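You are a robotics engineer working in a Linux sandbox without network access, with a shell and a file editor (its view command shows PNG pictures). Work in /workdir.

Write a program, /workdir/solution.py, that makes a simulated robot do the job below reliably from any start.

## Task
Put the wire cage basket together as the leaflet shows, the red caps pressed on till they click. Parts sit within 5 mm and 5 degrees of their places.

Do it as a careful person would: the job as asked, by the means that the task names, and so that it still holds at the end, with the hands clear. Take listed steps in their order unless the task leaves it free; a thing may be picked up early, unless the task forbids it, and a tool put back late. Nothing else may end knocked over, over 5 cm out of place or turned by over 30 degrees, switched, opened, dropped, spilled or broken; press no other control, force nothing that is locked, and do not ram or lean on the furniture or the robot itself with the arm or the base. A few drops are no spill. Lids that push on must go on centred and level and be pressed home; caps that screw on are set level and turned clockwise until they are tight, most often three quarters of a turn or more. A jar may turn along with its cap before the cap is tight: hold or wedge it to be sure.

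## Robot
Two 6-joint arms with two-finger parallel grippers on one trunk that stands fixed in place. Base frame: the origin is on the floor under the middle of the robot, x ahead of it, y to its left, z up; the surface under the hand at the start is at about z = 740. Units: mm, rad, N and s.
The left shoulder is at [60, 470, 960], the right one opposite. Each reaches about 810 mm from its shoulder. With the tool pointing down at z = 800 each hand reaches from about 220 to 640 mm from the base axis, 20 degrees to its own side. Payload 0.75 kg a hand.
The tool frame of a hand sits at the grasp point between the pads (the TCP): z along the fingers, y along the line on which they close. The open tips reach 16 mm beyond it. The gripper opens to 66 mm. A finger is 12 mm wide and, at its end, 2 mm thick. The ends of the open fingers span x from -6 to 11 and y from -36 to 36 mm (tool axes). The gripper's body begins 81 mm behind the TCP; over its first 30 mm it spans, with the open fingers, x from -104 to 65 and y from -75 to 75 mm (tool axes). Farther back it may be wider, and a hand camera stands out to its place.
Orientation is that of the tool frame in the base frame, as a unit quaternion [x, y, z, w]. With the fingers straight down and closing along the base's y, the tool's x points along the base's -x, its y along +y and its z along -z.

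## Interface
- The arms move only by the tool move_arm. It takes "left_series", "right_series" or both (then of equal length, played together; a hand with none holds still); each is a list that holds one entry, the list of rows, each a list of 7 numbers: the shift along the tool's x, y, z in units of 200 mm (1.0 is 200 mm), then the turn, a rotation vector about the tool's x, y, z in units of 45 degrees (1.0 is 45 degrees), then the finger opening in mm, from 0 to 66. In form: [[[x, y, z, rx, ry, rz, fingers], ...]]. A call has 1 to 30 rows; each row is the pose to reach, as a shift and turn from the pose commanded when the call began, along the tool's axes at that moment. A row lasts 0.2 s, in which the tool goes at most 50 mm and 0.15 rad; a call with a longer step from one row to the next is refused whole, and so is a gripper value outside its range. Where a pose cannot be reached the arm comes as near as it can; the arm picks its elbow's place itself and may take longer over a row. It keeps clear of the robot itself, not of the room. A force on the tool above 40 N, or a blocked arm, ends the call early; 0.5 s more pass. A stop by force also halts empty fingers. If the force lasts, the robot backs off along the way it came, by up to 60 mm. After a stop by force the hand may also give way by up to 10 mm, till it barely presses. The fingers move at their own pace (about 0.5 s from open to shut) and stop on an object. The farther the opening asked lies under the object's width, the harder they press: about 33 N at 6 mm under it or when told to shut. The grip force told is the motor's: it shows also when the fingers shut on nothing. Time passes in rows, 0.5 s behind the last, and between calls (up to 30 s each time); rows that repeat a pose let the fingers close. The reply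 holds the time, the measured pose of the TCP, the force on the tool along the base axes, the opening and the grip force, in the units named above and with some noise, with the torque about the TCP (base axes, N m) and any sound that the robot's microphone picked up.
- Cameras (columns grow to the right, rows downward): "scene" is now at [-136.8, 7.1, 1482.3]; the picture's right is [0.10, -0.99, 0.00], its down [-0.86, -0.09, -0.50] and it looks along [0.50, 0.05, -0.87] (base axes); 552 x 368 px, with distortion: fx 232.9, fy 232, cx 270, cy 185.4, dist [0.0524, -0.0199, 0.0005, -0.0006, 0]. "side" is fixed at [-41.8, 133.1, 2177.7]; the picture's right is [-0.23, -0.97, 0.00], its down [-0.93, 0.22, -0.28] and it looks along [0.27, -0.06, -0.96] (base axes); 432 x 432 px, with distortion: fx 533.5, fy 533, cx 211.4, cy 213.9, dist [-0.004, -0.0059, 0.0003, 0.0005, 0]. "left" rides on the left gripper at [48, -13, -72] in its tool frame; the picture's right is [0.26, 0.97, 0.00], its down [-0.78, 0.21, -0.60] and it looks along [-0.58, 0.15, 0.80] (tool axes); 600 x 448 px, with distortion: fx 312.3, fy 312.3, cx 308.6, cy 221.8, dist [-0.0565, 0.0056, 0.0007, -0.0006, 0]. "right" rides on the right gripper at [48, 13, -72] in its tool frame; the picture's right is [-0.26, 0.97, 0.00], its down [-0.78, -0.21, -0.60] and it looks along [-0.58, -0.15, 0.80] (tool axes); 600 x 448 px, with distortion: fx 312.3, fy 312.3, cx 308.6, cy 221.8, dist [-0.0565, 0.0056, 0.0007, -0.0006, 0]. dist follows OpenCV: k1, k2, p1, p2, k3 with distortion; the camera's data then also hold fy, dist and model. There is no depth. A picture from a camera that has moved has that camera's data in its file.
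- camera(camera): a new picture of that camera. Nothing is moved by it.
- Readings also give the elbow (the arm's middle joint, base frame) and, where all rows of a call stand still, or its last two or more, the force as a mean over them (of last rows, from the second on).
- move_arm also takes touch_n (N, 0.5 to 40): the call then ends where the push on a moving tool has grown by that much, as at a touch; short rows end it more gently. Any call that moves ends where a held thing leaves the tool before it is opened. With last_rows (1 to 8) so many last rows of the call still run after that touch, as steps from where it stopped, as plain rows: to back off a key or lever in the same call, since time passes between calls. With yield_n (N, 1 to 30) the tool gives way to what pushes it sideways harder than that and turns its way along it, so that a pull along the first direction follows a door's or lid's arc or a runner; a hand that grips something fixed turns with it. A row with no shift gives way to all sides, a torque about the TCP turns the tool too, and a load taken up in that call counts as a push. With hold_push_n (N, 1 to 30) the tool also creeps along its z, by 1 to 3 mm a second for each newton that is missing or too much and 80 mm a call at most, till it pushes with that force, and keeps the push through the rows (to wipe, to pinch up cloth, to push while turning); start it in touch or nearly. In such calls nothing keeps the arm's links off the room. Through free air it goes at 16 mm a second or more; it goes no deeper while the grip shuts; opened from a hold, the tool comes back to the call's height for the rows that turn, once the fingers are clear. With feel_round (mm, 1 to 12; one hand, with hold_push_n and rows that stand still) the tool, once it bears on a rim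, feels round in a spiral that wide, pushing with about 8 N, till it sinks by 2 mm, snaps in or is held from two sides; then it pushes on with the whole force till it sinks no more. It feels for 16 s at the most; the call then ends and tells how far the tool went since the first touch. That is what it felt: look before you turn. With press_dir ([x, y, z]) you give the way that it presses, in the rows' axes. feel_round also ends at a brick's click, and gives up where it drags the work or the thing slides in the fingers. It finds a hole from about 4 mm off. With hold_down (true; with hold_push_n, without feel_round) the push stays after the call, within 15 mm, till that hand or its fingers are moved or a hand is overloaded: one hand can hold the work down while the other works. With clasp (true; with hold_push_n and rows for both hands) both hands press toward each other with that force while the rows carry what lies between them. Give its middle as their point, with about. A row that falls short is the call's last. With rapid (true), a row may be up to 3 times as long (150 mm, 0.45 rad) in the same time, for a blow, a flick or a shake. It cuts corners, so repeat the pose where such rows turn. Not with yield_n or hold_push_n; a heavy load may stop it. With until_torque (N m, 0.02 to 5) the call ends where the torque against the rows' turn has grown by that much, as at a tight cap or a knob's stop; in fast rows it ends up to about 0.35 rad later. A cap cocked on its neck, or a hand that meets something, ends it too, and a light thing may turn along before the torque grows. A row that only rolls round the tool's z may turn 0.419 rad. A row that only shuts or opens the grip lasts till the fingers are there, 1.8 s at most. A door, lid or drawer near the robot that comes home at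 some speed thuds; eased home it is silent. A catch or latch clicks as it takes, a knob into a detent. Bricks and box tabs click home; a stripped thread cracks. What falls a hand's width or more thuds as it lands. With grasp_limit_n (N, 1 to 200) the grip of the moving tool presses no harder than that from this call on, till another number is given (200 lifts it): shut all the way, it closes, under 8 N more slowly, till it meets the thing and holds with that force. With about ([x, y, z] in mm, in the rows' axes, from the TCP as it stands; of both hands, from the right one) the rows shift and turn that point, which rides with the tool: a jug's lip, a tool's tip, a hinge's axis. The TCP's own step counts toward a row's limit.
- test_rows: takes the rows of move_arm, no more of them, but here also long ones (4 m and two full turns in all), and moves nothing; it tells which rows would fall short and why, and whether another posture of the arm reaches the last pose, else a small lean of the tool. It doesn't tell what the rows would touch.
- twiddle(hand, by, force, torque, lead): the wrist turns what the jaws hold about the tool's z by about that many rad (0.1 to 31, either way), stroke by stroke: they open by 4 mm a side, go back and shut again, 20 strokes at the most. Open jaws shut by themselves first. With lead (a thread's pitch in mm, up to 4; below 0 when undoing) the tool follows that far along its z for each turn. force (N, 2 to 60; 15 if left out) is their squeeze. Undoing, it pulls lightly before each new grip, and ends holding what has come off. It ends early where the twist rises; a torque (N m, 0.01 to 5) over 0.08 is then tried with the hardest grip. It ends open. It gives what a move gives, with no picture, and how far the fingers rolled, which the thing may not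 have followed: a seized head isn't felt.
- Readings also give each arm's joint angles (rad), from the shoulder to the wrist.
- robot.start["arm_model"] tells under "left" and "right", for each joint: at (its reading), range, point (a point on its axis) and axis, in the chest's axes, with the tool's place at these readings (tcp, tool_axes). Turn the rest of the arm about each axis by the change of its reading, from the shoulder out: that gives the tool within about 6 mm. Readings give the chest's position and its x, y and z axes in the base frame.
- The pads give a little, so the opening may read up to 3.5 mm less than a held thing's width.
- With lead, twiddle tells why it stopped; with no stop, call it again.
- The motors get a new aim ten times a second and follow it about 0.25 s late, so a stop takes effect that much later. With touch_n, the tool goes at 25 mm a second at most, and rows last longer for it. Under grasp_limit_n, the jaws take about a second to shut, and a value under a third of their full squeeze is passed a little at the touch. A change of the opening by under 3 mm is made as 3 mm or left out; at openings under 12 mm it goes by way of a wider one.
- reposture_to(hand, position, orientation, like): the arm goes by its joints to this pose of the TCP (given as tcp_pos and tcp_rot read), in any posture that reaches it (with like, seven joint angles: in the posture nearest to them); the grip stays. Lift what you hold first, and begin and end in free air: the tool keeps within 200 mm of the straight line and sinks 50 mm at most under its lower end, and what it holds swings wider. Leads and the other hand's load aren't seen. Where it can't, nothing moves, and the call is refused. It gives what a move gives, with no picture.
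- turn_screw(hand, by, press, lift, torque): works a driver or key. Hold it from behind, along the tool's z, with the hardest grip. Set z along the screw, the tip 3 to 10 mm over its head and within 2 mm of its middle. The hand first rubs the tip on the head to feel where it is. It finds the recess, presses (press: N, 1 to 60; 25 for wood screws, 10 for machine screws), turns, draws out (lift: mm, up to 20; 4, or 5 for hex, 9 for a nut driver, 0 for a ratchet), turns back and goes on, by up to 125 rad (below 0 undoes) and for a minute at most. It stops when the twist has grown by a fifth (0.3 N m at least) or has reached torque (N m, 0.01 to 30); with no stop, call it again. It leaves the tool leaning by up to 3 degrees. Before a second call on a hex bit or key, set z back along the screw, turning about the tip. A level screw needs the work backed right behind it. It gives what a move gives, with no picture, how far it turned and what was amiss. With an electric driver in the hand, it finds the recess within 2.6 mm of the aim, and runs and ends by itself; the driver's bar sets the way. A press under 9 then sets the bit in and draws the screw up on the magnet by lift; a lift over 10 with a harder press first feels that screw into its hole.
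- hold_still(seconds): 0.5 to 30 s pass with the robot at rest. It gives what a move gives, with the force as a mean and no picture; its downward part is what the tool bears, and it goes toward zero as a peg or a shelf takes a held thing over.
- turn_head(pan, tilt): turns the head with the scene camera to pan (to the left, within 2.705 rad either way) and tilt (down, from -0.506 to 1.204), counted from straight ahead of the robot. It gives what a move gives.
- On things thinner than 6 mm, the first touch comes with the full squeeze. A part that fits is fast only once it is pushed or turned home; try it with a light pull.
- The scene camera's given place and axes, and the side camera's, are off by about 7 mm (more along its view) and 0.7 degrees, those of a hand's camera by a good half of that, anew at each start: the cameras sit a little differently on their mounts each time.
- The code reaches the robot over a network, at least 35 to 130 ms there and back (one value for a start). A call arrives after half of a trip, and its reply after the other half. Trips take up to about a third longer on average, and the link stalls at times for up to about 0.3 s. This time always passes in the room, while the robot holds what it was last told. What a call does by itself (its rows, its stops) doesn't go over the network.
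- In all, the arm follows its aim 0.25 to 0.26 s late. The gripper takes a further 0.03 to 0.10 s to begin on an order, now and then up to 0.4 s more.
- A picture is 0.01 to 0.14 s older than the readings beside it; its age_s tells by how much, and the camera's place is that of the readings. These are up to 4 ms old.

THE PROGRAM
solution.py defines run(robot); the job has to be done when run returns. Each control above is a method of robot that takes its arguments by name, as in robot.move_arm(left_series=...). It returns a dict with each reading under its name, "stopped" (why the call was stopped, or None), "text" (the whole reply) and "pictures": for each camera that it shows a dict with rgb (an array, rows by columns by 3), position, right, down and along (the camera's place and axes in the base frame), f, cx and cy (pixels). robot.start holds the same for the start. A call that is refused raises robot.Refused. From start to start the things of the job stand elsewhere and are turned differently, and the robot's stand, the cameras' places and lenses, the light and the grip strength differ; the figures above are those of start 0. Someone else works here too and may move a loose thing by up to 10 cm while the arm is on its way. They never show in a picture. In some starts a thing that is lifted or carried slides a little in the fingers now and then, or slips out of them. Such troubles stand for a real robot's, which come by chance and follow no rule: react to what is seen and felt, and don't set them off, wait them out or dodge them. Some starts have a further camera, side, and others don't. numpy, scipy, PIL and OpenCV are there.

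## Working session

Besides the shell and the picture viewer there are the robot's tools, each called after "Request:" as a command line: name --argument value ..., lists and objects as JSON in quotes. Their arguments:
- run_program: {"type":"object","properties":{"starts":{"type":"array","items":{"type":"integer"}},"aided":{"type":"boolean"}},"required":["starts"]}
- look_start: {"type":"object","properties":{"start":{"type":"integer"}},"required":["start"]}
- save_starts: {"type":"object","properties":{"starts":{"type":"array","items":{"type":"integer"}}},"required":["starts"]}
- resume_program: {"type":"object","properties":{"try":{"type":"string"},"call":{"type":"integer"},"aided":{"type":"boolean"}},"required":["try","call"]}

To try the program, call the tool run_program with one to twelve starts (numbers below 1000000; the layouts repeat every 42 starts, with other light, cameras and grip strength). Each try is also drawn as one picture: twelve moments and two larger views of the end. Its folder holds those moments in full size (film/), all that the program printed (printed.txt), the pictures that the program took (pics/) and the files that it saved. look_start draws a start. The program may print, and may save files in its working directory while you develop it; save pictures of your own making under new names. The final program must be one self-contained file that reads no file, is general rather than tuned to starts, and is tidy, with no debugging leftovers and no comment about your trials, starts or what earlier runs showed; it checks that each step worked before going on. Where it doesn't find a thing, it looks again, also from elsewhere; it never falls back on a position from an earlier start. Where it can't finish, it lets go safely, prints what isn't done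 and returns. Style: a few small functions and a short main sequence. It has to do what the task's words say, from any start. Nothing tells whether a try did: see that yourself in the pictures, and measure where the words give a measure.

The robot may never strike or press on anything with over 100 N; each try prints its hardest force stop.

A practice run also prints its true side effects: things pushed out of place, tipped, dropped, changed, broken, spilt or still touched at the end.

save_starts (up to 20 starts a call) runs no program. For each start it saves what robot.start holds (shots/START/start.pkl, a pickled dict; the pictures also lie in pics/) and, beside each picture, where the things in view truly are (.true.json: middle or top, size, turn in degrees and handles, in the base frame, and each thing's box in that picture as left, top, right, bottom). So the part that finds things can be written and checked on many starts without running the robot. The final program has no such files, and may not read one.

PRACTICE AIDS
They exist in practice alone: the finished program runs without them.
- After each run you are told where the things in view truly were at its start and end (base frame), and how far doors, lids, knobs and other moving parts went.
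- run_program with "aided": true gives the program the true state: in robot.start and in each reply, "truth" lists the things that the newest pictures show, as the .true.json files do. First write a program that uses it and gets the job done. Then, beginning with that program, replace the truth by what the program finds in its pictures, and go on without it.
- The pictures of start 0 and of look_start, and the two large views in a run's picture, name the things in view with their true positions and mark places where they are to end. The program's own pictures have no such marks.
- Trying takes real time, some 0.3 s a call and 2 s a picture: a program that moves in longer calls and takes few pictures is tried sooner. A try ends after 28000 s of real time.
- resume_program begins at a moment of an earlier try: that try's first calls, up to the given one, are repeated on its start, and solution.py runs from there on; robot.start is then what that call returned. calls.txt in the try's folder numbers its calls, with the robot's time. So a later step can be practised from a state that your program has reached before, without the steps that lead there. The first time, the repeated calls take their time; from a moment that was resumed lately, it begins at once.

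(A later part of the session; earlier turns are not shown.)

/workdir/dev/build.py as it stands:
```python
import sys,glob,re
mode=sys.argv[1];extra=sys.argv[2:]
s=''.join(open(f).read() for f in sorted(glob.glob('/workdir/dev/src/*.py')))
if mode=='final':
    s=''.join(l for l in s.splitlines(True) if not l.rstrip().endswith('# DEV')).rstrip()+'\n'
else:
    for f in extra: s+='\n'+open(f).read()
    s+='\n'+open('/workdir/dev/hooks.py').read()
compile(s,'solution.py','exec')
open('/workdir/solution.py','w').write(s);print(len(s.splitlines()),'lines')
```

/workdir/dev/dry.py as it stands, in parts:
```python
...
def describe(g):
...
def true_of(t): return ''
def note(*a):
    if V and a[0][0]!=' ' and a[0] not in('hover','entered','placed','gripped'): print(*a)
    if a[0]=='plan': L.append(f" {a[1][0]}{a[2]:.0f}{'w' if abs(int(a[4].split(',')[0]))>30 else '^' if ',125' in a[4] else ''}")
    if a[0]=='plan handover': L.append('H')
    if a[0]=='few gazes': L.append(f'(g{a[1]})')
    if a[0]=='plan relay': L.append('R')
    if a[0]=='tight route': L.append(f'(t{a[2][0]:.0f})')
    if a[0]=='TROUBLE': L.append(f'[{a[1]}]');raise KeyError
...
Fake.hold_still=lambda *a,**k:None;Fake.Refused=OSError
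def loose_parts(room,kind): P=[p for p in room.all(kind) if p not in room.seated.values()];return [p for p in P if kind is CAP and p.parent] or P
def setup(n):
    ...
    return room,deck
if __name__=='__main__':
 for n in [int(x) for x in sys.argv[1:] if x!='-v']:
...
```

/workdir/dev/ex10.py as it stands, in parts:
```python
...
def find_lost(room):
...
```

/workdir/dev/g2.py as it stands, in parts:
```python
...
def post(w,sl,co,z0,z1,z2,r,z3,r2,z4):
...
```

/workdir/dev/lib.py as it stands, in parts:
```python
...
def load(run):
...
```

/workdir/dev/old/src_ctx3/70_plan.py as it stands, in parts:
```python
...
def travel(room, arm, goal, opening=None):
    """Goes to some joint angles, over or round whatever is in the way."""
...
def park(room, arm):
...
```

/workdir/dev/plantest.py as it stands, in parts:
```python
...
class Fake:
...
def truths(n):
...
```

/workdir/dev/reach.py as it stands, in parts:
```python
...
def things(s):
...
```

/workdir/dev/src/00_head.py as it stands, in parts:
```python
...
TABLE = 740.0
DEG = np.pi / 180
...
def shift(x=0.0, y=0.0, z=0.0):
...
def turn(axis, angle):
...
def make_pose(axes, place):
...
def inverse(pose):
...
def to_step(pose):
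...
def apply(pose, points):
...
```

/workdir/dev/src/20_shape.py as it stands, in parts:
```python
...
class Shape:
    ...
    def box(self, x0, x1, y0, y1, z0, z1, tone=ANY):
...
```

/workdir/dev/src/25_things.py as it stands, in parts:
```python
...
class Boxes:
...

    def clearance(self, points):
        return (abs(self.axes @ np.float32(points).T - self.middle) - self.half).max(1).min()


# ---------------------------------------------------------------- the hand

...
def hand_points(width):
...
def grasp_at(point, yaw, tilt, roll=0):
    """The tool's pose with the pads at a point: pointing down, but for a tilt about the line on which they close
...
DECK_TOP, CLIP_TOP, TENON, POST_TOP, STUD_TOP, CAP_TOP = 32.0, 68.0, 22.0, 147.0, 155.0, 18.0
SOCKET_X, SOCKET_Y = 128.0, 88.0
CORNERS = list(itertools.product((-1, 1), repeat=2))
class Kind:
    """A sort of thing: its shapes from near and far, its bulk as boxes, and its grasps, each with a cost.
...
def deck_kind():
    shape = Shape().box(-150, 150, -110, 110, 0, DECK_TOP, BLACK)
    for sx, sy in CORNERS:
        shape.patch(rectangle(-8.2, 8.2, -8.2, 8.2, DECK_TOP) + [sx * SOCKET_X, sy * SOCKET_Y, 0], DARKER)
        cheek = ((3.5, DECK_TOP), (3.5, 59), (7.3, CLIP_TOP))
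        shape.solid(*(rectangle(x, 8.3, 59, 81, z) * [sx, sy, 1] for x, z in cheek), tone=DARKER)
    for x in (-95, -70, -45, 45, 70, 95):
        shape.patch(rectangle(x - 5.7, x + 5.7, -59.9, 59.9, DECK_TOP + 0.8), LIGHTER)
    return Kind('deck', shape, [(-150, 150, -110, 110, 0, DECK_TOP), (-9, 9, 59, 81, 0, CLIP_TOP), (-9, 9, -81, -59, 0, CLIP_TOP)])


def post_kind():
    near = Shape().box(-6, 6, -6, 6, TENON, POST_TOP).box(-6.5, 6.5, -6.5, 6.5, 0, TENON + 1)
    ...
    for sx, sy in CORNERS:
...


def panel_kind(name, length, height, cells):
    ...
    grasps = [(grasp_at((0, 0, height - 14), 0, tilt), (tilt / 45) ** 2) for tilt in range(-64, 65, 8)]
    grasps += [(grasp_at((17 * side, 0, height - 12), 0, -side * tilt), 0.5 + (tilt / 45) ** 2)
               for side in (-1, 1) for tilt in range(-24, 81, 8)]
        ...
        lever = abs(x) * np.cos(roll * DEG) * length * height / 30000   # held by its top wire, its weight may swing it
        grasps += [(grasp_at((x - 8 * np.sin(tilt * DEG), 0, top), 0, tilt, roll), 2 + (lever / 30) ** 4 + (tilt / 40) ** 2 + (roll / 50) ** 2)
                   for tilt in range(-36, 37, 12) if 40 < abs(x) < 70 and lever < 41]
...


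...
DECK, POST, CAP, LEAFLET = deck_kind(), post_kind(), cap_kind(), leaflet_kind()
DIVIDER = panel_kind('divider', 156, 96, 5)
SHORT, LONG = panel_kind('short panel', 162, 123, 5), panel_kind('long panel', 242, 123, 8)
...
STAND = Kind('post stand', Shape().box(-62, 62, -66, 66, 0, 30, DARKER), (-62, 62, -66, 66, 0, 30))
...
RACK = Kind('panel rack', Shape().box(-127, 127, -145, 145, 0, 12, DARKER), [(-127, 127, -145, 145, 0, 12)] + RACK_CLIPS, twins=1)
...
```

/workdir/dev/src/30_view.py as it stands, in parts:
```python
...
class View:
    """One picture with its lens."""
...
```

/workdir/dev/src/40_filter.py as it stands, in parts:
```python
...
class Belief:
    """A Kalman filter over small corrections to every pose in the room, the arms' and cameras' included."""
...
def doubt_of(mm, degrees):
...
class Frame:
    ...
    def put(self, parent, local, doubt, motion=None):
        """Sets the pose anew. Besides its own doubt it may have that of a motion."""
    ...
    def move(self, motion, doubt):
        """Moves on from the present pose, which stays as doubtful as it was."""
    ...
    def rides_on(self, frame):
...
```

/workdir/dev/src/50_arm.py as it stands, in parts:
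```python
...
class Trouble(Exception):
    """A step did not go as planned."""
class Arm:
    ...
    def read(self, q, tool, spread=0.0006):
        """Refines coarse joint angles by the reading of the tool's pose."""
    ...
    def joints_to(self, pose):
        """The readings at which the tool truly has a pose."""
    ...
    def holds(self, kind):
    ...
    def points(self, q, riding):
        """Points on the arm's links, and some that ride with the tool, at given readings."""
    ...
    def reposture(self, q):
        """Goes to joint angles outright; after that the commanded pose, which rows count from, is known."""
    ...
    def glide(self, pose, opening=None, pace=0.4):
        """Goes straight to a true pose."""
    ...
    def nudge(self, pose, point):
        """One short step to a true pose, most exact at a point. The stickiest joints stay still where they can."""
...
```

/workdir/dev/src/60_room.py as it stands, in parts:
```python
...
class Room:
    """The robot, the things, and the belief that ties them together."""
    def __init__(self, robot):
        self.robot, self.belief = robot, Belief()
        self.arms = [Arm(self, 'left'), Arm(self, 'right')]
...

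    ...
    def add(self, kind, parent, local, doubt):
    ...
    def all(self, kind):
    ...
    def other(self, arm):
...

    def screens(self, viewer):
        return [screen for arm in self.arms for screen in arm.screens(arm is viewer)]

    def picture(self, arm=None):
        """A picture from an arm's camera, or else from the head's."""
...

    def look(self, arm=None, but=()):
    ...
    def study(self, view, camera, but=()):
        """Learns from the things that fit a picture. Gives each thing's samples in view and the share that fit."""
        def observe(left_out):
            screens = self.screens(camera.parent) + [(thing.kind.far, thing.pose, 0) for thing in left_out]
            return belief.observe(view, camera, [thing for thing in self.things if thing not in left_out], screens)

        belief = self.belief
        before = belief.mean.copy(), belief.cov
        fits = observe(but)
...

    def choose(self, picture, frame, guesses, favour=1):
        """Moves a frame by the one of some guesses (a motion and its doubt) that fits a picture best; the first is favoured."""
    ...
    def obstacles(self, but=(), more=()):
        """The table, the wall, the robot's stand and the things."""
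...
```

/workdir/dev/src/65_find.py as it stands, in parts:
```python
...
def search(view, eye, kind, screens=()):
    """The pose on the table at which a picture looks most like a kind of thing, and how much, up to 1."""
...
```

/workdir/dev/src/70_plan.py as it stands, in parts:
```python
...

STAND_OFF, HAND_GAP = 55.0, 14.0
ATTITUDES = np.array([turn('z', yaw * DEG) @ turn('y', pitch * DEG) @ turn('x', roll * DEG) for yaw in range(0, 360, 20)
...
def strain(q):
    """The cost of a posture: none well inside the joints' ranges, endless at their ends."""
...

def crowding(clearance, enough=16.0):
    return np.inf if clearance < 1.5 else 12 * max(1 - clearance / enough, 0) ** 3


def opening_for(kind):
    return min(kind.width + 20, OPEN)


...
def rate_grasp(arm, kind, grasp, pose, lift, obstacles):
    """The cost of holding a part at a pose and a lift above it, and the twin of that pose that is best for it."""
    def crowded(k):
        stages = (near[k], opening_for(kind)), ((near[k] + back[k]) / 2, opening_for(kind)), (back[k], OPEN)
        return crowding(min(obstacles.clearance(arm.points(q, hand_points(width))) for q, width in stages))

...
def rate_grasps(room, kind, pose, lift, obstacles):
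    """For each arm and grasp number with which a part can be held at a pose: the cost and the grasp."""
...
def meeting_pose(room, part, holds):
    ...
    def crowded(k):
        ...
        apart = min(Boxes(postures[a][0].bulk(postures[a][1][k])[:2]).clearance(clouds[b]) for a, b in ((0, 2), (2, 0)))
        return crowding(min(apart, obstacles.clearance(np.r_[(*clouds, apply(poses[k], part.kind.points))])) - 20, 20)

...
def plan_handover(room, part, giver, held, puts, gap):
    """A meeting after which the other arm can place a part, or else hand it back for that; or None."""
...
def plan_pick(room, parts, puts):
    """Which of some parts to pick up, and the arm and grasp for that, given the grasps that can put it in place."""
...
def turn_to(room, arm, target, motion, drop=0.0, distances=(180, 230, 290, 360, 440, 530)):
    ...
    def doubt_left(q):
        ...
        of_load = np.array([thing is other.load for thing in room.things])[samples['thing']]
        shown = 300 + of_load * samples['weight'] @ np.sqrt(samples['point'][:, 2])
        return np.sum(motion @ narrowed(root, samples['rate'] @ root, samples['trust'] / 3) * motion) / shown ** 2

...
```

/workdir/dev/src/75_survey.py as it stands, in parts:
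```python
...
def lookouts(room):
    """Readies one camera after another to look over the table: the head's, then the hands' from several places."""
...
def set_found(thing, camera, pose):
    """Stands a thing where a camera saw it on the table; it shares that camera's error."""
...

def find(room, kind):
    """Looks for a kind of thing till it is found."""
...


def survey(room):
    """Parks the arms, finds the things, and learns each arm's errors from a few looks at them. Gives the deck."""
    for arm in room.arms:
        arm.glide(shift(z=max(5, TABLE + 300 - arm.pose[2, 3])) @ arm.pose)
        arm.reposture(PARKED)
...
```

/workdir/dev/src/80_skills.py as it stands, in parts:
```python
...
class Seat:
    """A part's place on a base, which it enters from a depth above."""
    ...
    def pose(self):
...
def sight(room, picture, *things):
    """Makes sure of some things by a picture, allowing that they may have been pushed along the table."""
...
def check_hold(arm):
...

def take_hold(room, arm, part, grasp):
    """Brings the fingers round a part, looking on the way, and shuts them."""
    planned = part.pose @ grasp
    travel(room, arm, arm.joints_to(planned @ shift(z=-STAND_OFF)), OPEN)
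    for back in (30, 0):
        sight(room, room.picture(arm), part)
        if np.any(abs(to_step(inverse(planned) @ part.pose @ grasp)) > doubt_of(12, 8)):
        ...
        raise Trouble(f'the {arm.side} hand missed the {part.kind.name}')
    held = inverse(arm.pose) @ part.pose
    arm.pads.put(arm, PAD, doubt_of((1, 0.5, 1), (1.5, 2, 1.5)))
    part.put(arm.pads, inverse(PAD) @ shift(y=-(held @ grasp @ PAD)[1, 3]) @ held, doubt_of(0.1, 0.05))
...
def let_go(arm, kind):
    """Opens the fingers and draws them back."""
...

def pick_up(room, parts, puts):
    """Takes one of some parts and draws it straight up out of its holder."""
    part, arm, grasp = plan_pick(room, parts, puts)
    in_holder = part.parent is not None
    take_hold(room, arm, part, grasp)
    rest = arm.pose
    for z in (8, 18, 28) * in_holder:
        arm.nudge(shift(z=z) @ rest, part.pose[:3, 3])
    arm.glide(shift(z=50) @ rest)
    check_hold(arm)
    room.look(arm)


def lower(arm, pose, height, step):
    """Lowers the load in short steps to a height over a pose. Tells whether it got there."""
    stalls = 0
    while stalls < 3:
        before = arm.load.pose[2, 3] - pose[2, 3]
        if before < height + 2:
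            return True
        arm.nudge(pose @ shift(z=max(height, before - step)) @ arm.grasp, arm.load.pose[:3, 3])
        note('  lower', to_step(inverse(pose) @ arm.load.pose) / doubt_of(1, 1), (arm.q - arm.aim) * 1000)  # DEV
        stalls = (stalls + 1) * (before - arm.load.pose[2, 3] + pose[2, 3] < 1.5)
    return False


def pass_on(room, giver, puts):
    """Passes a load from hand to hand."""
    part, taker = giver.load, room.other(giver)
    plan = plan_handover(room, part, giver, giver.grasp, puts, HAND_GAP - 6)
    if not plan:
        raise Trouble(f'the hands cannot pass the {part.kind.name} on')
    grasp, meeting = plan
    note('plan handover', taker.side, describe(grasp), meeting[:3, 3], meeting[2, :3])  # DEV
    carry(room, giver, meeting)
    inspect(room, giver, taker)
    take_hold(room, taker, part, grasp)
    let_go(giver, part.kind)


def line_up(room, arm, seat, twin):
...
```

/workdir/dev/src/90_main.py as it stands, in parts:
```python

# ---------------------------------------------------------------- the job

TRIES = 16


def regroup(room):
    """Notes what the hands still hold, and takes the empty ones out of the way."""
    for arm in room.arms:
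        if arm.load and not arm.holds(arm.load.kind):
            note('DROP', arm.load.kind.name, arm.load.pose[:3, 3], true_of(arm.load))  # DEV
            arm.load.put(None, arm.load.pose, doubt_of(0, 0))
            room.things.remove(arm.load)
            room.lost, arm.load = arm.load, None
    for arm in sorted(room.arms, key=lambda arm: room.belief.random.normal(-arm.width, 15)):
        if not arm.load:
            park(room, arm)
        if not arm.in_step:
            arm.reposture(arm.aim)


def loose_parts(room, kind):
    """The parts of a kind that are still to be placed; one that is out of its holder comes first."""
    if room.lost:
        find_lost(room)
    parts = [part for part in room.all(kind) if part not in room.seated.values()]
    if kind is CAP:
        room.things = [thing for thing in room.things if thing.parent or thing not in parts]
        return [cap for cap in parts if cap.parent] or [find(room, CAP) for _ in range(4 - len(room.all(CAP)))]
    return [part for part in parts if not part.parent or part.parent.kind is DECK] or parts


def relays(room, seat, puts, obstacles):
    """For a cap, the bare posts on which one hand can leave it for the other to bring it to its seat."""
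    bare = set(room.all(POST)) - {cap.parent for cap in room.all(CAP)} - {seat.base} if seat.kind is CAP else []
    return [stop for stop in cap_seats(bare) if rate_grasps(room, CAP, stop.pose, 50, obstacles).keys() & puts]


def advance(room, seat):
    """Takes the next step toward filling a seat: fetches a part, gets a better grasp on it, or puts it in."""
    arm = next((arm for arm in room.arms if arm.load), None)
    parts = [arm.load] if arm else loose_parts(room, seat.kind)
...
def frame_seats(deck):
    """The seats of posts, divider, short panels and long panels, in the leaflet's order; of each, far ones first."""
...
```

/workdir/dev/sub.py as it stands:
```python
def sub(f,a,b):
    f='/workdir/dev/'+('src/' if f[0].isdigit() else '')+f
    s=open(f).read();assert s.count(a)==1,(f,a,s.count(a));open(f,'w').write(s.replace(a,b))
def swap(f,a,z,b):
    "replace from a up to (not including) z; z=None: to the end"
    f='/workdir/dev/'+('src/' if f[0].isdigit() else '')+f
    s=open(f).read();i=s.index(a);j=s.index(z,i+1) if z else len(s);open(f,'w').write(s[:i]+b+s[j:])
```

```bash
cd /workdir/dev; export OMP_NUM_THREADS=1 OPENBLAS_NUM_THREADS=1
cat > /tmp/e.py <<'EOF'
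from sub import *
sub('25_things.py',"(17 * side, 0, height - 12)","(18 * side, 0, height - 12)")
sub('25_things.py',"(lever / 30) ** 4","(lever / 27) ** 4")
sub('70_plan.py',"55.0, 14.0","55.0, 12.0")
sub('70_plan.py',"np.sqrt(samples['point'][:, 2])","np.sqrt(abs(samples['point'][:, 2]))")
sub('80_skills.py',"    plan = plan_handover(room, part, giver, giver.grasp, puts, HAND_GAP - 6)\n",
"    plan = next(filter(None, (plan_handover(room, part, giver, giver.grasp, puts, HAND_GAP - less) for less in (2, 7))), None)\n")
EOF
PYTHONPATH=. python3 /tmp/e.py
cat > /tmp/q.py <<'EOF'
exec(open('/workdir/dev/dry.py').read().split("if __name__=='__main__'")[0])
for n in (2,36,32,33):
    room,deck=setup(n)
    print(n,room.front,room.wall,[(t.kind.name,t.pose[:2,3].round().tolist(),round(np.arctan2(t.pose[1,0],t.pose[0,0])/DEG)) for t in room.things if not t.parent])
    S=frame_seats(deck)
    if n in(2,36):
      for dx in (0,-15,-25,-40):
        s=S[0];puts=rate_grasps(room,POST,shift(dx)@s.pose,36,room.obstacles([deck]))
        print(dx,s.pose[:3,3],[(float(round(c,1)),k[0].side,describe(g)) for k,(c,g) in sorted(puts.items(),key=lambda e:e[1][0])][:4])
      continue
    for s,p in zip(S,room.all(POST)+room.all(DIVIDER)+room.all(SHORT)+room.all(LONG)): p.put(deck,s.local,doubt_of(0,0))
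    for p in room.all(CAP):
        puts=rate_grasps(room,CAP,p.pose,50,room.obstacles([p]))
        print(apply(inverse(deck.pose),p.pose[:3,3]),[(float(round(c,1)),k[0].side,describe(g)) for k,(c,g) in sorted(puts.items(),key=lambda e:e[1][0])][:4])
EOF
python3 /tmp/q.py | sed 's/np.float64//g'
```

```text
2 323.0 882.0 [('deck', [508.0, -69.0], 167), ('cap', [382.0, -341.0], -62), ('cap', [650.0, -321.0], -173), ('cap', [496.0, -439.0], -154), ('cap', [746.0, -360.0], 66), ('panel rack', [518.0, 310.0], -96), ('post stand', [525.0, -293.0], -85), ('leaflet', [696.0, -24.0], -91)]
0 [652.5 -12.  750. ] []
-15 [652.5 -12.  750. ] [(7.7, 'left', '0,125/70'), (8.9, 'left', '0,125/80'), (9.7, 'left', '0,125/70'), (11.2, 'left', '0,100/70')]
-25 [652.5 -12.  750. ] [(4.7, 'left', '0,125/70'), (5.9, 'left', '0,100/70'), (5.9, 'left', '0,125/80'), (6.8, 'left', '0,125/70')]
-40 [652.5 -12.  750. ] [(2.5, 'left', '0,100/70'), (3.2, 'left', '0,125/70'), (3.2, 'left', '0,100/60'), (3.9, 'right', '0,125/70')]
36 382.0 927.0 [('deck', [567.0, -17.0], -101), ('cap', [706.0, -439.0], 42), ('cap', [503.0, -344.0], -156), ('cap', [460.0, -421.0], 62), ('cap', [639.0, -410.0], -124), ('post stand', [635.0, -285.0], 15), ('panel rack', [535.0, 285.0], -90), ('leaflet', [741.0, -17.0], -90)]
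0 [677.8  91.9 750. ] [(2.4, 'left', '0,100/50'), (2.9, 'left', '0,125/60'), (4.1, 'left', '0,125/50'), (5.1, 'left', '0,125/50')]
-15 [677.8  91.9 750. ] [(2.6, 'left', '0,125/50'), (3.1, 'left', '0,100/50'), (3.9, 'left', '0,125/60'), (4.4, 'left', '0,125/50')]
-25 [677.8  91.9 750. ] [(2.4, 'left', '0,125/50'), (2.9, 'left', '0,100/50'), (3.2, 'left', '0,100/60'), (3.3, 'left', '-0,75/80')]
-40 [677.8  91.9 750. ] [(1.1, 'left', '-0,75/40'), (1.3, 'left', '0,75/50'), (1.5, 'left', '0,100/50'), (1.6, 'left', '-0,100/40')]
32 211.0 779.0 [('deck', [419.0, 27.0], 92), ('cap', [261.0, -88.0], -5), ('cap', [321.0, -324.0], -120), ('cap', [665.0, -149.0], -119), ('cap', [281.0, -182.0], -55), ('panel rack', [418.0, 331.0], -87), ('post stand', [479.0, -240.0], -66), ('leaflet', [593.0, 27.0], -90)]
[-109.4  161.9    0. ] [(6.4, 'right', '0,13/5'), (7.7, 'left', '0,13/5'), (7.8, 'right', '0,13/0'), (18.4, 'left', '0,13/0')]
[-347.4  110.2    0. ] [(6.0, 'right', '0,13/0'), (6.4, 'right', '0,13/5'), (6.5, 'right', '0,13/5'), (6.9, 'right', '0,13/10')]
[-184.5 -239.7    0. ] []
[-204.1  145.2    0. ] [(5.7, 'right', '0,13/0'), (6.4, 'right', '0,13/5'), (6.4, 'right', '0,13/5'), (6.9, 'right', '0,13/10')]
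33 280.0 853.0 [('deck', [493.0, -105.0], -91), ('cap', [330.0, -39.0], -102), ('cap', [331.0, -261.0], 60), ('cap', [719.0, -341.0], 9), ('cap', [365.0, -407.0], -142), ('panel rack', [468.0, 232.0], -86), ('post stand', [532.0, -401.0], -83), ('leaflet', [667.0, -105.0], -90)]
[ -63.1 -164.1    0. ] [(5.7, 'right', '0,13/0'), (6.1, 'left', '-0,13/0'), (6.4, 'right', '0,13/5'), (6.4, 'left', '0,13/5')]
[ 158.8 -159.3    0. ] [(5.7, 'right', '0,13/0'), (6.4, 'right', '0,13/5'), (6.4, 'right', '0,13/5'), (6.9, 'right', '0,13/10')]
[232.  230.1   0. ] []
[ 304.2 -122.7    0. ] [(5.8, 'right', '0,13/0'), (6.4, 'right', '0,13/5'), (6.4, 'right', '0,13/5'), (6.9, 'right', '0,13/10')]
```

```bash
cd /workdir/dev; ls ../shots/32/pics ../shots/33/pics; python3 mont.py /tmp/m.png 2 1.3 ../shots/32/pics/*scene.png ../shots/33/pics/*scene.png
```

```text
../shots/32/pics:
000_left.json
000_left.png
000_left.true.json
000_right.json
000_right.png
000_right.true.json
000_scene.json
000_scene.png
000_scene.true.json
000_side.json
000_side.png
000_side.true.json

../shots/33/pics:
000_left.json
000_left.png
000_left.true.json
000_right.json
000_right.png
000_right.true.json
000_scene.json
000_scene.png
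000_scene.true.json
000_side.json
000_side.png
000_side.true.json
```

View /tmp/m.png

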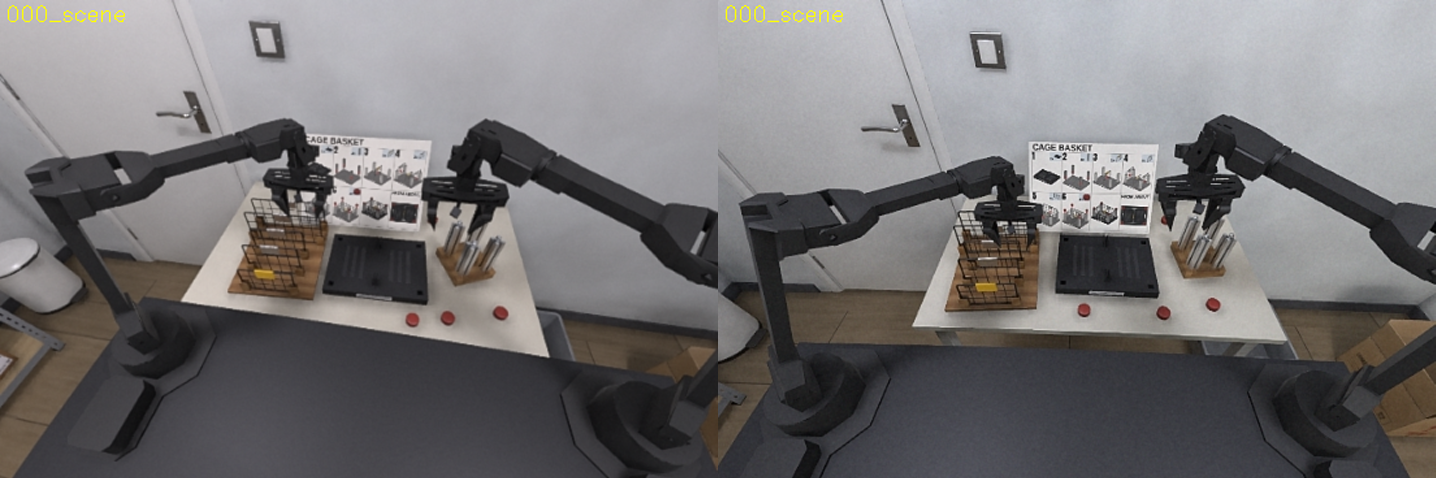

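```bash
cd /workdir/dev; export OMP_NUM_THREADS=1 OPENBLAS_NUM_THREADS=1; cat fill_layouts.py
cat > /tmp/q.py <<'EOF'
exec(open('/workdir/dev/plantest.py').read().split("if __name__")[0])
Ls=pickle.load(open('layouts.pkl','rb'))
for n in range(40):
    real=[t for t in truths(n) if t['name']=='leaflet']
    s=Fake(n).start;o=[]
    for c in ('scene','side'):
        if c in s['pictures']:
            v=View(s['pictures'][c]);sc,p=search(v,v.told,LEAFLET)
            if p is not None: o.append((round(float(sc),2),(p@shift(0,96,0))[:2,3].round().tolist()))
    print(n,[t['centre'][:2] for t in real],[list(map(int,t['centre'][:2])) for t in Ls[n] if t['name']=='leaflet'],o)
EOF
python3 /tmp/q.py
```

```text
exec(open('/workdir/dev/replay.py').read())
import plantest
A={}
for n in range(40):
    T=plantest.truths(n)
    for run in glob.glob(f'/workdir/runs/01*_start{n}'):
        for t in Replay(run.split('/')[-1]).truths(36):
            if all(t['name']!=u['name'] or np.linalg.norm(np.subtract(t['centre'],u['centre']))>20 for u in T): T.append(t)
    st=plantest.Fake(n).start;add=[]
    for name,kind in (('basket deck',DECK),('post stand',STAND),('panel rack',RACK)):
        if all(t['name']!=name for t in T):
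            sc,P=max((search(v,v.told,kind) for v in map(View,st['pictures'].values())),key=lambda e:e[0] if e[0]==e[0] else 0);add.append((name,round(float(sc),2)))
            if P is not None: T.append(dict(name=name,centre=list(P[:3,3]),yaw=np.arctan2(P[1,0],P[0,0])/DEG))
    if all(t['name']!='leaflet' for t in T):
        d=[t for t in T if 'deck' in t['name']][0];T.append(dict(name='leaflet',centre=[d['centre'][0]+270,d['centre'][1],873],yaw=-90))
    A[n]=T;print(n,sum('cap' in t['name'] for t in T),add,end=';')
pickle.dump(A,open('/workdir/dev/layouts.pkl','wb'))
0 [] [[684, -63]] [(0.37, [696.0, -70.0]), (0.37, [617.0, -35.0])]
1 [] [[694, 82]] [(0.15, [364.0, 640.0]), (0.39, [594.0, -225.0])]
2 [] [[792, -26]] [(0.51, [806.0, -40.0]), (0.39, [781.0, -25.0])]
3 [] [[690, 9]] [(0.12, [359.0, 516.0]), (0.3, [554.0, -295.0])]
4 [] [[700, -25]] [(0.13, [433.0, -434.0]), (0.29, [480.0, -147.0])]
5 [] [[738, -22]] [(0.26, [672.0, 247.0]), (0.27, [731.0, -25.0])]
6 [] [[739, 75]] [(0.69, [736.0, 75.0]), (0.48, [721.0, 65.0])]
7 [] [[743, 48]] [(0.36, [775.0, 311.0]), (0.38, [521.0, -110.0])]
8 [] [[808, -18]] [(0.53, [806.0, -25.0]), (0.43, [796.0, -30.0])]
9 [] [[689, 25]] [(0.17, [425.0, -440.0]), (0.47, [691.0, 25.0])]
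10 [] [[842, -23]] [(0.67, [826.0, -20.0]), (0.46, [836.0, -20.0])]
11 [] [[741, 36]] [(0.38, [746.0, 40.0]), (0.42, [726.0, 25.0])]
12 [] [[734, -25]] [(0.26, [736.0, -5.0]), (0.43, [593.0, -261.0])]
13 [] [[736, 61]] [(0.18, [369.0, 578.0]), (0.37, [731.0, 80.0])]
14 [] [[859, 55]] [(0.58, [846.0, 85.0]), (0.44, [836.0, 85.0])]
15 [] [[693, 32]] [(0.42, [676.0, 40.0]), (0.44, [701.0, 35.0])]
16 [] [[704, -58]] [(0.44, [681.0, -105.0]), (0.39, [478.0, -293.0])]
17 [] [[791, 122]] [(0.21, [690.0, 415.0]), (0.5, [786.0, 140.0])]
18 [] [[756, 71]] [(0.2, [780.0, 366.0]), (0.39, [610.0, -230.0])]
19 [] [[794, 2]] [(0.17, [420.0, 561.0]), (0.39, [796.0, -5.0])]
20 [] [[689, -25]] [(0.33, [691.0, -15.0]), (0.27, [738.0, -55.0])]
21 [] [[713, 26]] [(0.32, [751.0, -0.0]), (0.45, [726.0, -0.0])]
22 [[784.0, 180.0]] [[784, 180]] [(0.28, [790.0, 434.0]), (0.47, [791.0, 185.0])]
23 [] [[751, -3]] [(0.33, [716.0, 20.0]), (0.37, [655.0, -275.0])]
24 [] [[776, 95]] [(0.68, [741.0, 75.0]), (0.47, [761.0, 70.0])]
25 [] [[764, -41]] [(0.15, [392.0, 526.0]), (0.4, [675.0, -31.0])]
26 [] [[824, -16]] [(0.11, [353.0, -581.0]), (0.43, [786.0, -5.0])]
27 [] [[739, 65]] [(0.19, [389.0, 615.0]), (0.45, [731.0, 135.0])]
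28 [] [[722, -105]] [(0.15, [194.0, -470.0]), (0.32, [788.0, -115.0])]
29 [] [[700, 125]] [(0.27, [764.0, 376.0]), (0.35, [611.0, -215.0])]
30 [] [[804, 94]] [(0.35, [801.0, 80.0]), (0.44, [463.0, -266.0])]
31 [] [[767, 5]] [(0.16, [255.0, -575.0]), (0.46, [761.0, 40.0])]
32 [] [[689, 27]] [(0.28, [520.0, 110.0]), (0.31, [470.0, -100.0])]
33 [] [[763, -105]] [(0.45, [731.0, -50.0]), (0.26, [600.0, -415.0])]
34 [] [[721, 29]] [(0.19, [708.0, 348.0]), (0.25, [696.0, 35.0])]
35 [] [[785, 4]] [(0.09, [476.0, 55.0]), (0.32, [585.0, 135.0])]
36 [] [[837, -17]] [(0.59, [851.0, -55.0]), (0.5, [841.0, -40.0])]
37 [] [[677, 64]] [(0.34, [571.0, 194.0]), (0.5, [671.0, 175.0])]
38 [] [[766, -17]] [(0.16, [288.0, 480.0]), (0.23, [667.0, 229.0])]
39 [[734.0, -44.0]] [[734, -44]] [(0.12, [209.0, -415.0]), (0.28, [768.0, -74.0])]
```

```bash
cd /workdir/dev; export OMP_NUM_THREADS=1 OPENBLAS_NUM_THREADS=1
cat > /tmp/e.py <<'EOF'
from sub import *
import pickle
L=pickle.load(open('layouts.pkl','rb'))
for n,(x,y) in {32:(689,110),33:(750,-50),37:(677,175),27:(739,135),16:(700,-105),14:(850,85),36:(845,-48)}.items():
    for t in L[n]:
        if t['name']=='leaflet': t['centre']=[x,y,873]
pickle.dump(L,open('layouts.pkl','wb'))
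swap('20_shape.py',"    def clearance",None,'''    def gaps(self, points):
        """How far some points stay clear of each box."""
        return (abs(self.axes @ np.float32(points).T - self.middle) - self.half).max(1).min(1)

    def clearance(self, points):
        return self.gaps(points).min()
''')
swap('70_plan.py',"def crowding","def opening_for",'''def crowding(gaps, enough=16.0):
    return np.inf if gaps.min() < 1.5 else 12 * np.linalg.norm(np.maximum(1 - gaps / enough, 0) ** 3)


''')
sub('70_plan.py',"crowding(min(obstacles.clearance(arm.points(q, hand_points(width))) for q, width in stages))","crowding(np.min([obstacles.gaps(arm.points(q, hand_points(width))) for q, width in stages], axis=0))")
sub('70_plan.py',"crowding(min(apart, obstacles.clearance(np.r_[(*clouds, apply(poses[k], part.kind.points))])) - 20, 20)","crowding(np.r_[apart, obstacles.gaps(np.r_[(*clouds, apply(poses[k], part.kind.points))])] - 20, 20)")
EOF
PYTHONPATH=. python3 /tmp/e.py; (python3 dry.py 36 32 0 10 > /tmp/d1.txt 2>&1 &  python3 dry.py 33 9 14 39 > /tmp/d2.txt 2>&1; wait); cat /tmp/d1.txt /tmp/d2.txt
```

```text
36  p19H p1 p15^H p0 d2 s2 s8H l11H l4w c12 c37R c4 c8 c9 | 772s cpu39
32  p0 p7H p0(t6)(t5) p0 d0 s7H s0 l2 l1 c9 c9 c9 c11 | 687s cpu42
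0  p7H p0(t5) p0 p0(t6) d0 s0 s7H l6w l1 c7 c37R c4 c7 c9 | 712s cpu46
10  p1 p11H p1 p2 d7H s8H s9 l12H l4w c10 c9 c9 c20 | 704s cpu35
33  p8H p0(t6) p0 p0(t7) d4w s4 s7H l10H l4w c9 c10 c7 c9 | 725s cpu39
9  p2 p0(t7) p0 p0(t7) d2 s0 s7H l8H l2 c9 c9 c7 c9 | 685s cpu38
14  p5^ p8H p0 p7H d2 s14H s1 l11w l4w c9 c39R c4 c11 c12 | 724s cpu39
39  p4^ p0(t6) p0(t5) p0(t6)(t7) d1 s15H s1 l2 l8H c8 c9 c7 c9 | 668s cpu36Traceback (most recent call last):
  File "/tmp/e.py", line 8, in <module>
    swap('20_shape.py',"    def clearance",None,'''    def gaps(self, points):
    ~~~~^^^^^^^^^^^^^^^^^^^^^^^^^^^^^^^^^^^^^^^^^^^^^^^^^^^^^^^^^^^^^^^^^^^^^^
            """How far some points stay clear of each box."""
            ^^^^^^^^^^^^^^^^^^^^^^^^^^^^^^^^^^^^^^^^^^^^^^^^^
    ...<3 lines>...
            return self.gaps(points).min()
            ^^^^^^^^^^^^^^^^^^^^^^^^^^^^^^
    ''')
    ^^^^
  File "/workdir/dev/sub.py", line 7, in swap
    s=open(f).read();i=s.index(a);j=s.index(z,i+1) if z else len(s);open(f,'w').write(s[:i]+b+s[j:])
                       ~~~~~~~^^^
ValueError: substring not found
```

```bash
cd /workdir/dev; export OMP_NUM_THREADS=1 OPENBLAS_NUM_THREADS=1
cat > /tmp/e.py <<'EOF'
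from sub import *
swap('25_things.py',"    def clearance","# ------",'''    def gaps(self, points):
        """How far some points stay clear of each box."""
        return (abs(self.axes @ np.float32(points).T - self.middle) - self.half).max(1).min(1)

    def clearance(self, points):
        return self.gaps(points).min()


''')
swap('70_plan.py',"def crowding","def opening_for",'''def crowding(gaps, enough=16.0):
    return np.inf if gaps.min() < 1.5 else 12 * np.linalg.norm(np.maximum(1 - gaps / enough, 0) ** 3)


''')
sub('70_plan.py',"crowding(min(obstacles.clearance(arm.points(q, hand_points(width))) for q, width in stages))","crowding(np.min([obstacles.gaps(arm.points(q, hand_points(width))) for q, width in stages], axis=0))")
sub('70_plan.py',"crowding(min(apart, obstacles.clearance(np.r_[(*clouds, apply(poses[k], part.kind.points))])) - 20, 20)","crowding(np.r_[apart, obstacles.gaps(np.r_[(*clouds, apply(poses[k], part.kind.points))])] - 20, 20)")
swap('25_things.py',"    return Kind('deck'","def post_kind",'''    bulk = [(-150, 150, -110, 110, 0, DECK_TOP), (-9, 9, 59, 81, 0, CLIP_TOP), (-9, 9, -81, -59, 0, CLIP_TOP)]
    grasps = [(grasp_at((0, y, 52), 90, tilt), (tilt / 40) ** 2) for y in (-70, 70) for tilt in range(-50, 51, 10)]
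    return Kind('deck', shape, bulk, None, 17, 2, grasps)


''')
# skills
swap('80_skills.py',"def take_hold","    planned =",'''def close_on(room, arm, part, grasp):
    """Brings the fingers round a part, looking on the way, and shuts them."""
''')
sub('80_skills.py',"    held = inverse(arm.pose) @ part.pose\n",'''

def take_hold(room, arm, part, grasp):
    close_on(room, arm, part, grasp)
    held = inverse(arm.pose) @ part.pose
''')
swap('80_skills.py',"def pick_up","def lower",'''def pick_up(room, parts, puts):
    """Takes one of some parts and draws it straight up till it is free."""
    part, arm, grasp = plan_pick(room, parts, puts)
    obstacles, points = room.obstacles([part]), apply(part.pose, part.kind.points)
    lift = next(z for z in itertools.count(50, 10) if obstacles.clearance(points + [0, 0, z]) > 6)
    first_steps = (8, 18, 28) if part.parent else ()
    take_hold(room, arm, part, grasp)
    rest = arm.pose
    for z in first_steps:
        arm.nudge(shift(z=z) @ rest, part.pose[:3, 3])
    arm.glide(shift(z=lift) @ rest)
    check_hold(arm)
    room.look(arm)


def put_away(room, arm):
    """Sets a load down at the lowest free place nearby."""
    obstacles, here, kind = room.obstacles([arm.load]), arm.pose, arm.load.kind
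    riding = np.r_[hand_points(opening_for(kind)), apply(inverse(arm.grasp), kind.points)]
    for z, x, y in itertools.product(range(0, 300, 4), range(80, 400, 60), range(0, 400, 60)):
        tool = make_pose(here[:3, :3], (room.front + x, y * np.sign(arm.shoulder[1]), TABLE + z))
        q = arm.joints_to(tool)
        if strain(q) < 4 and obstacles.clearance(arm.points(q, riding)) > 2:
            travel(room, arm, q)
            return let_go(arm, kind)


def draw_nearer(room, deck):
    """Slides the deck some 3 cm toward the robot by one of its clips."""
    grasps = rate_grasps(room, DECK, deck.pose, 0, room.obstacles([deck]))
    if not grasps:
        raise Trouble('the deck is out of reach')
    (arm, _), (_, grasp) = min(grasps.items(), key=lambda entry: entry[1][0])
    close_on(room, arm, deck, grasp)
    rest = arm.pose
    for pull in range(15, 61, 5):
        if rest[0, 3] - arm.pose[0, 3] < 28:
            arm.glide(shift(-pull) @ rest)
            note('  pull', arm.pose[:3, 3] - rest[:3, 3], true_of(deck))  # DEV
    arm.glide(arm.pose)
    deck.move(shift(*(arm.pose - rest)[:3, 3] @ deck.pose[:3, :2]), doubt_of((5, 5, 0), (0, 0, 4)))
    let_go(arm, DECK)
    park(room, arm)
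    sight(room, room.picture(), deck)


''')
swap('75_survey.py',"def find(","def survey",'''def find(room, kind, skip=0):
    """Looks for a kind of thing till it is found, passing over the first few lookouts if asked to."""
    for viewer in itertools.islice(lookouts(room), skip, None):
        view, camera = room.picture(viewer)
        score, pose = search(view, camera.pose, kind, room.screens(viewer, room.things, 3))
        note('find', kind.name, float(score))  # DEV
        if score > 0.25:
            thing = room.add(kind, None, pose, doubt_of(0, 0))
            set_found(thing, camera, pose)
            return thing
    raise Trouble(f'no {kind.name} is to be seen')


def find_again(room):
    """Follows the deck, the rack or the stand, should someone have moved one of them."""
    view, head = room.picture()
    for thing in (*room.all(DECK), *room.all(RACK), *room.all(STAND)):
        others = [other for other in room.things if not other.rides_on(thing)]
        score, pose = search(view, head.pose, thing.kind, room.screens(None, others, 3))
        if score > 0.25 and np.linalg.norm(pose[:2, 3] - thing.pose[:2, 3]) > 18:
            x, y, *_, yaw = to_step(inverse(thing.pose) @ pose)
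            motion = shift(x, y) @ turn('z', (yaw + np.pi / 4) % (np.pi / 2) - np.pi / 4)
            room.choose((view, head), thing, [(np.eye(4), doubt_of(0, 0)), (motion, doubt_of((8, 8, 0), (0, 0, 4)))])
    room.study(view, head, [arm.load for arm in room.arms if arm.load])


''')
sub('75_survey.py','''Gives the deck."""
    for arm in room.arms:''','''Gives the deck."""
    room.things = []
    for arm in room.arms:''')
swap('60_room.py',"    def screens","    def picture",'''    def screens(self, viewer, things=(), grow=0):
        """What may block a camera's view: the arms, and some things."""
        arms = [screen for arm in self.arms for screen in arm.screens(arm is viewer)]
        return arms + [(thing.kind.far, thing.pose, grow) for thing in things]

''')
swap('60_room.py',"            screens = self.screens(camera.parent) +","\n        belief = self.belief",'''            things = [thing for thing in self.things if thing not in left_out]
            return belief.observe(view, camera, things, self.screens(camera.parent, left_out))
''')
open('src/90_main.py','w').write('''

# ---------------------------------------------------------------- the job

STEPS_A_PART = 20


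def regroup(room):
    """Notes what the hands still hold, and takes the empty ones out of the way."""
    for arm in room.arms:
        if arm.load and not arm.holds(arm.load.kind):
            note('DROP', arm.load.kind.name, arm.load.pose[:3, 3], true_of(arm.load))  # DEV
            arm.load.put(None, arm.load.pose, doubt_of(0, 0))
            room.things.remove(arm.load)
            room.lost, arm.load = arm.load, None
    for arm in sorted(room.arms, key=lambda arm: room.belief.random.normal(-arm.width, 15)):
        if not arm.load:
            park(room, arm)
        if not arm.in_step:
            arm.reposture(arm.aim)


def loose_parts(room, kind, setbacks):
    """The parts of a kind that are still to be placed; one that is out of its holder comes first."""
    if room.lost:
        find_lost(room)
    parts = [part for part in room.all(kind) if part not in room.seated.values()]
    if kind is CAP:
        room.things = [thing for thing in room.things if thing.parent or thing not in parts]
        return [cap for cap in parts if cap.parent] or [find(room, CAP, setbacks % 4) for _ in range(4 - len(room.all(CAP)))]
    return [part for part in parts if not part.parent or part.parent.kind is DECK] or parts


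def relays(room, seat, puts, obstacles):
    """For a cap, the bare posts on which one hand can leave it for the other to bring it to its seat."""
    bare = set(room.all(POST)) - {cap.parent for cap in room.all(CAP)} - {seat.base} if seat.kind is CAP else []
    return [stop for stop in cap_seats(bare) if rate_grasps(room, CAP, stop.pose, 50, obstacles).keys() & puts]


def advance(room, seat, setbacks):
    """Takes the next step toward filling a seat: fetches a part, gets a better grasp on it, or puts it in."""
    arm = next((arm for arm in room.arms if arm.load), None)
    parts = [arm.load] if arm else loose_parts(room, seat.kind, setbacks)
    obstacles = room.obstacles(parts * (len(parts) == 1))
    puts = rate_grasps(room, seat.kind, seat.pose, seat.depth + 14, obstacles)
    stops = relays(room, seat, puts, obstacles)
    for stop in stops:
        puts = {key: (cost + 30, grasp) for key, (cost, grasp) in rate_grasps(room, CAP, stop.pose, 30, obstacles).items()} | puts
    if not arm:
        return pick_up(room, parts, puts)
    for stop in [seat] + stops:
        twin = rate_grasp(arm, seat.kind, arm.grasp, stop.pose, seat.depth + 8, obstacles)[1]
        if twin is not None:
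            return (insert if stop is seat else leave_on)(room, arm, stop, twin)
    pass_on(room, arm, puts)


def fill(room, seat):
    """Gets a part into a seat, taking stock after each step and after any trouble."""
    troubles = []
    for _ in range(STEPS_A_PART):
        try:
            regroup(room)
            if seat in room.seated:
                return
            if troubles:
                find_again(room)
            advance(room, seat, len(troubles))
        except room.troubles as trouble:
            note('TROUBLE', trouble)  # DEV
            troubles.append(trouble)
    raise Trouble(troubles[-1] if troubles else f'the hands get no fit grasp on the {seat.kind.name}')


def frame_seats(deck):
    """The seats of posts, divider, short panels and long panels, in the leaflet's order; of each, far ones first."""
    across = turn('z', np.pi / 2)
    steps = ([Seat(POST, deck, shift(sx * SOCKET_X, sy * SOCKET_Y, DECK_TOP - TENON), TENON) for sx, sy in CORNERS],
             [Seat(DIVIDER, deck, shift(z=DECK_TOP) @ across, CLIP_TOP - DECK_TOP)],
             [Seat(SHORT, deck, shift(side * SOCKET_X, 0, DECK_TOP) @ across, POST_TOP - TENON) for side in (-1, 1)],
             [Seat(LONG, deck, shift(0, side * SOCKET_Y, DECK_TOP), POST_TOP - TENON) for side in (-1, 1)])
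    return [seat for step in steps for seat in sorted(step, key=lambda seat: -seat.pose[0, 3])]


def cap_seats(posts):
    return [Seat(CAP, post, shift(z=POST_TOP), STUD_TOP - POST_TOP) for post in sorted(posts, key=lambda post: -post.pose[1, 3])]


def get_ready(room):
    """Finds the things, and brings the deck within reach if a socket is not. Gives the deck."""
    try:
        deck = survey(room)
    except room.troubles as trouble:  # DEV
        note('TROUBLE', trouble)  # DEV
        deck = survey(room)  # DEV
    except room.troubles:
        deck = survey(room)
    if not all(rate_grasps(room, POST, shift(8) @ seat.pose, 36, room.obstacles([deck])) for seat in frame_seats(deck)[:4]):
        draw_nearer(room, deck)
    return deck


def give_up(room, trouble):
    """Says what is not done, puts down what the hands hold and takes them clear."""
    placed = [seat.kind for seat in room.seated]
    wanting = [(count - placed.count(kind), kind.name) for kind, count in ((POST, 4), (DIVIDER, 1), (SHORT, 2), (LONG, 2), (CAP, 4))]
    print(f'Stopped, since {trouble}. Not in place:', ', '.join(f'{count} x {name}' for count, name in wanting if count) or 'nothing')
    for arm in room.arms:
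        try:
            if arm.load:
                put_away(room, arm)
            park(room, arm)
        except room.troubles as trouble:
            print(f'The {arm.side} hand is not clear: {trouble}.')


def run(robot):
    room = Room(robot)
    try:
        deck = get_ready(room)
        for seat in frame_seats(deck):
            fill(room, seat)
        for seat in cap_seats(room.all(POST)):
            fill(room, seat)
        note('DONE')  # DEV
    except room.troubles as trouble:
        note('TROUBLE GAVE UP', trouble)  # DEV
        give_up(room, trouble)
''')
sub('60_room.py',"self.robot, self.belief = robot, Belief()","self.robot, self.belief, self.troubles = robot, Belief(), (Trouble, robot.Refused)")
sub('dry.py',"def loose_parts(room,kind):","def loose_parts(room,kind,n):")
sub('dry.py',"        room,deck=setup(n)\n","        room,deck=setup(n);survey=lambda r:deck;KIND=DECK;get_ready(room)\n")
sub('dry.py',"    if a[0]=='plan relay'","    if a[0]=='  pull': L.append('<')\n    if a[0]=='plan relay'")
EOF
PYTHONPATH=. python3 /tmp/e.py; (python3 dry.py 2 1 > /tmp/d1.txt 2>&1 &  python3 dry.py 36 5 > /tmp/d2.txt 2>&1; wait); cat /tmp/d1.txt /tmp/d2.txt
```

```text
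2 <<<< p7^ p1 p0(t6) p0 d4 s15H s1 l2 l9w c9 c10 c9 c11 | 674s cpu40
1  p1 p7H p0 p3 d2 s8H s0 l3 l1 c8 c10 c9 c9 | 661s cpu46
36  p19H p1 p15^H p0 d2 s2 s8H l11H l4w c13 c37R c5 c8 c9 | 768s cpu42
5  p2^ p4^ p0 p1 d0 s7H s0 l2 l1 c13 c10 c9 c7 | 642s cpu41
```

```bash
cd /workdir/dev; python3 build.py dev ex10.py
```

```text
1673 lines
```

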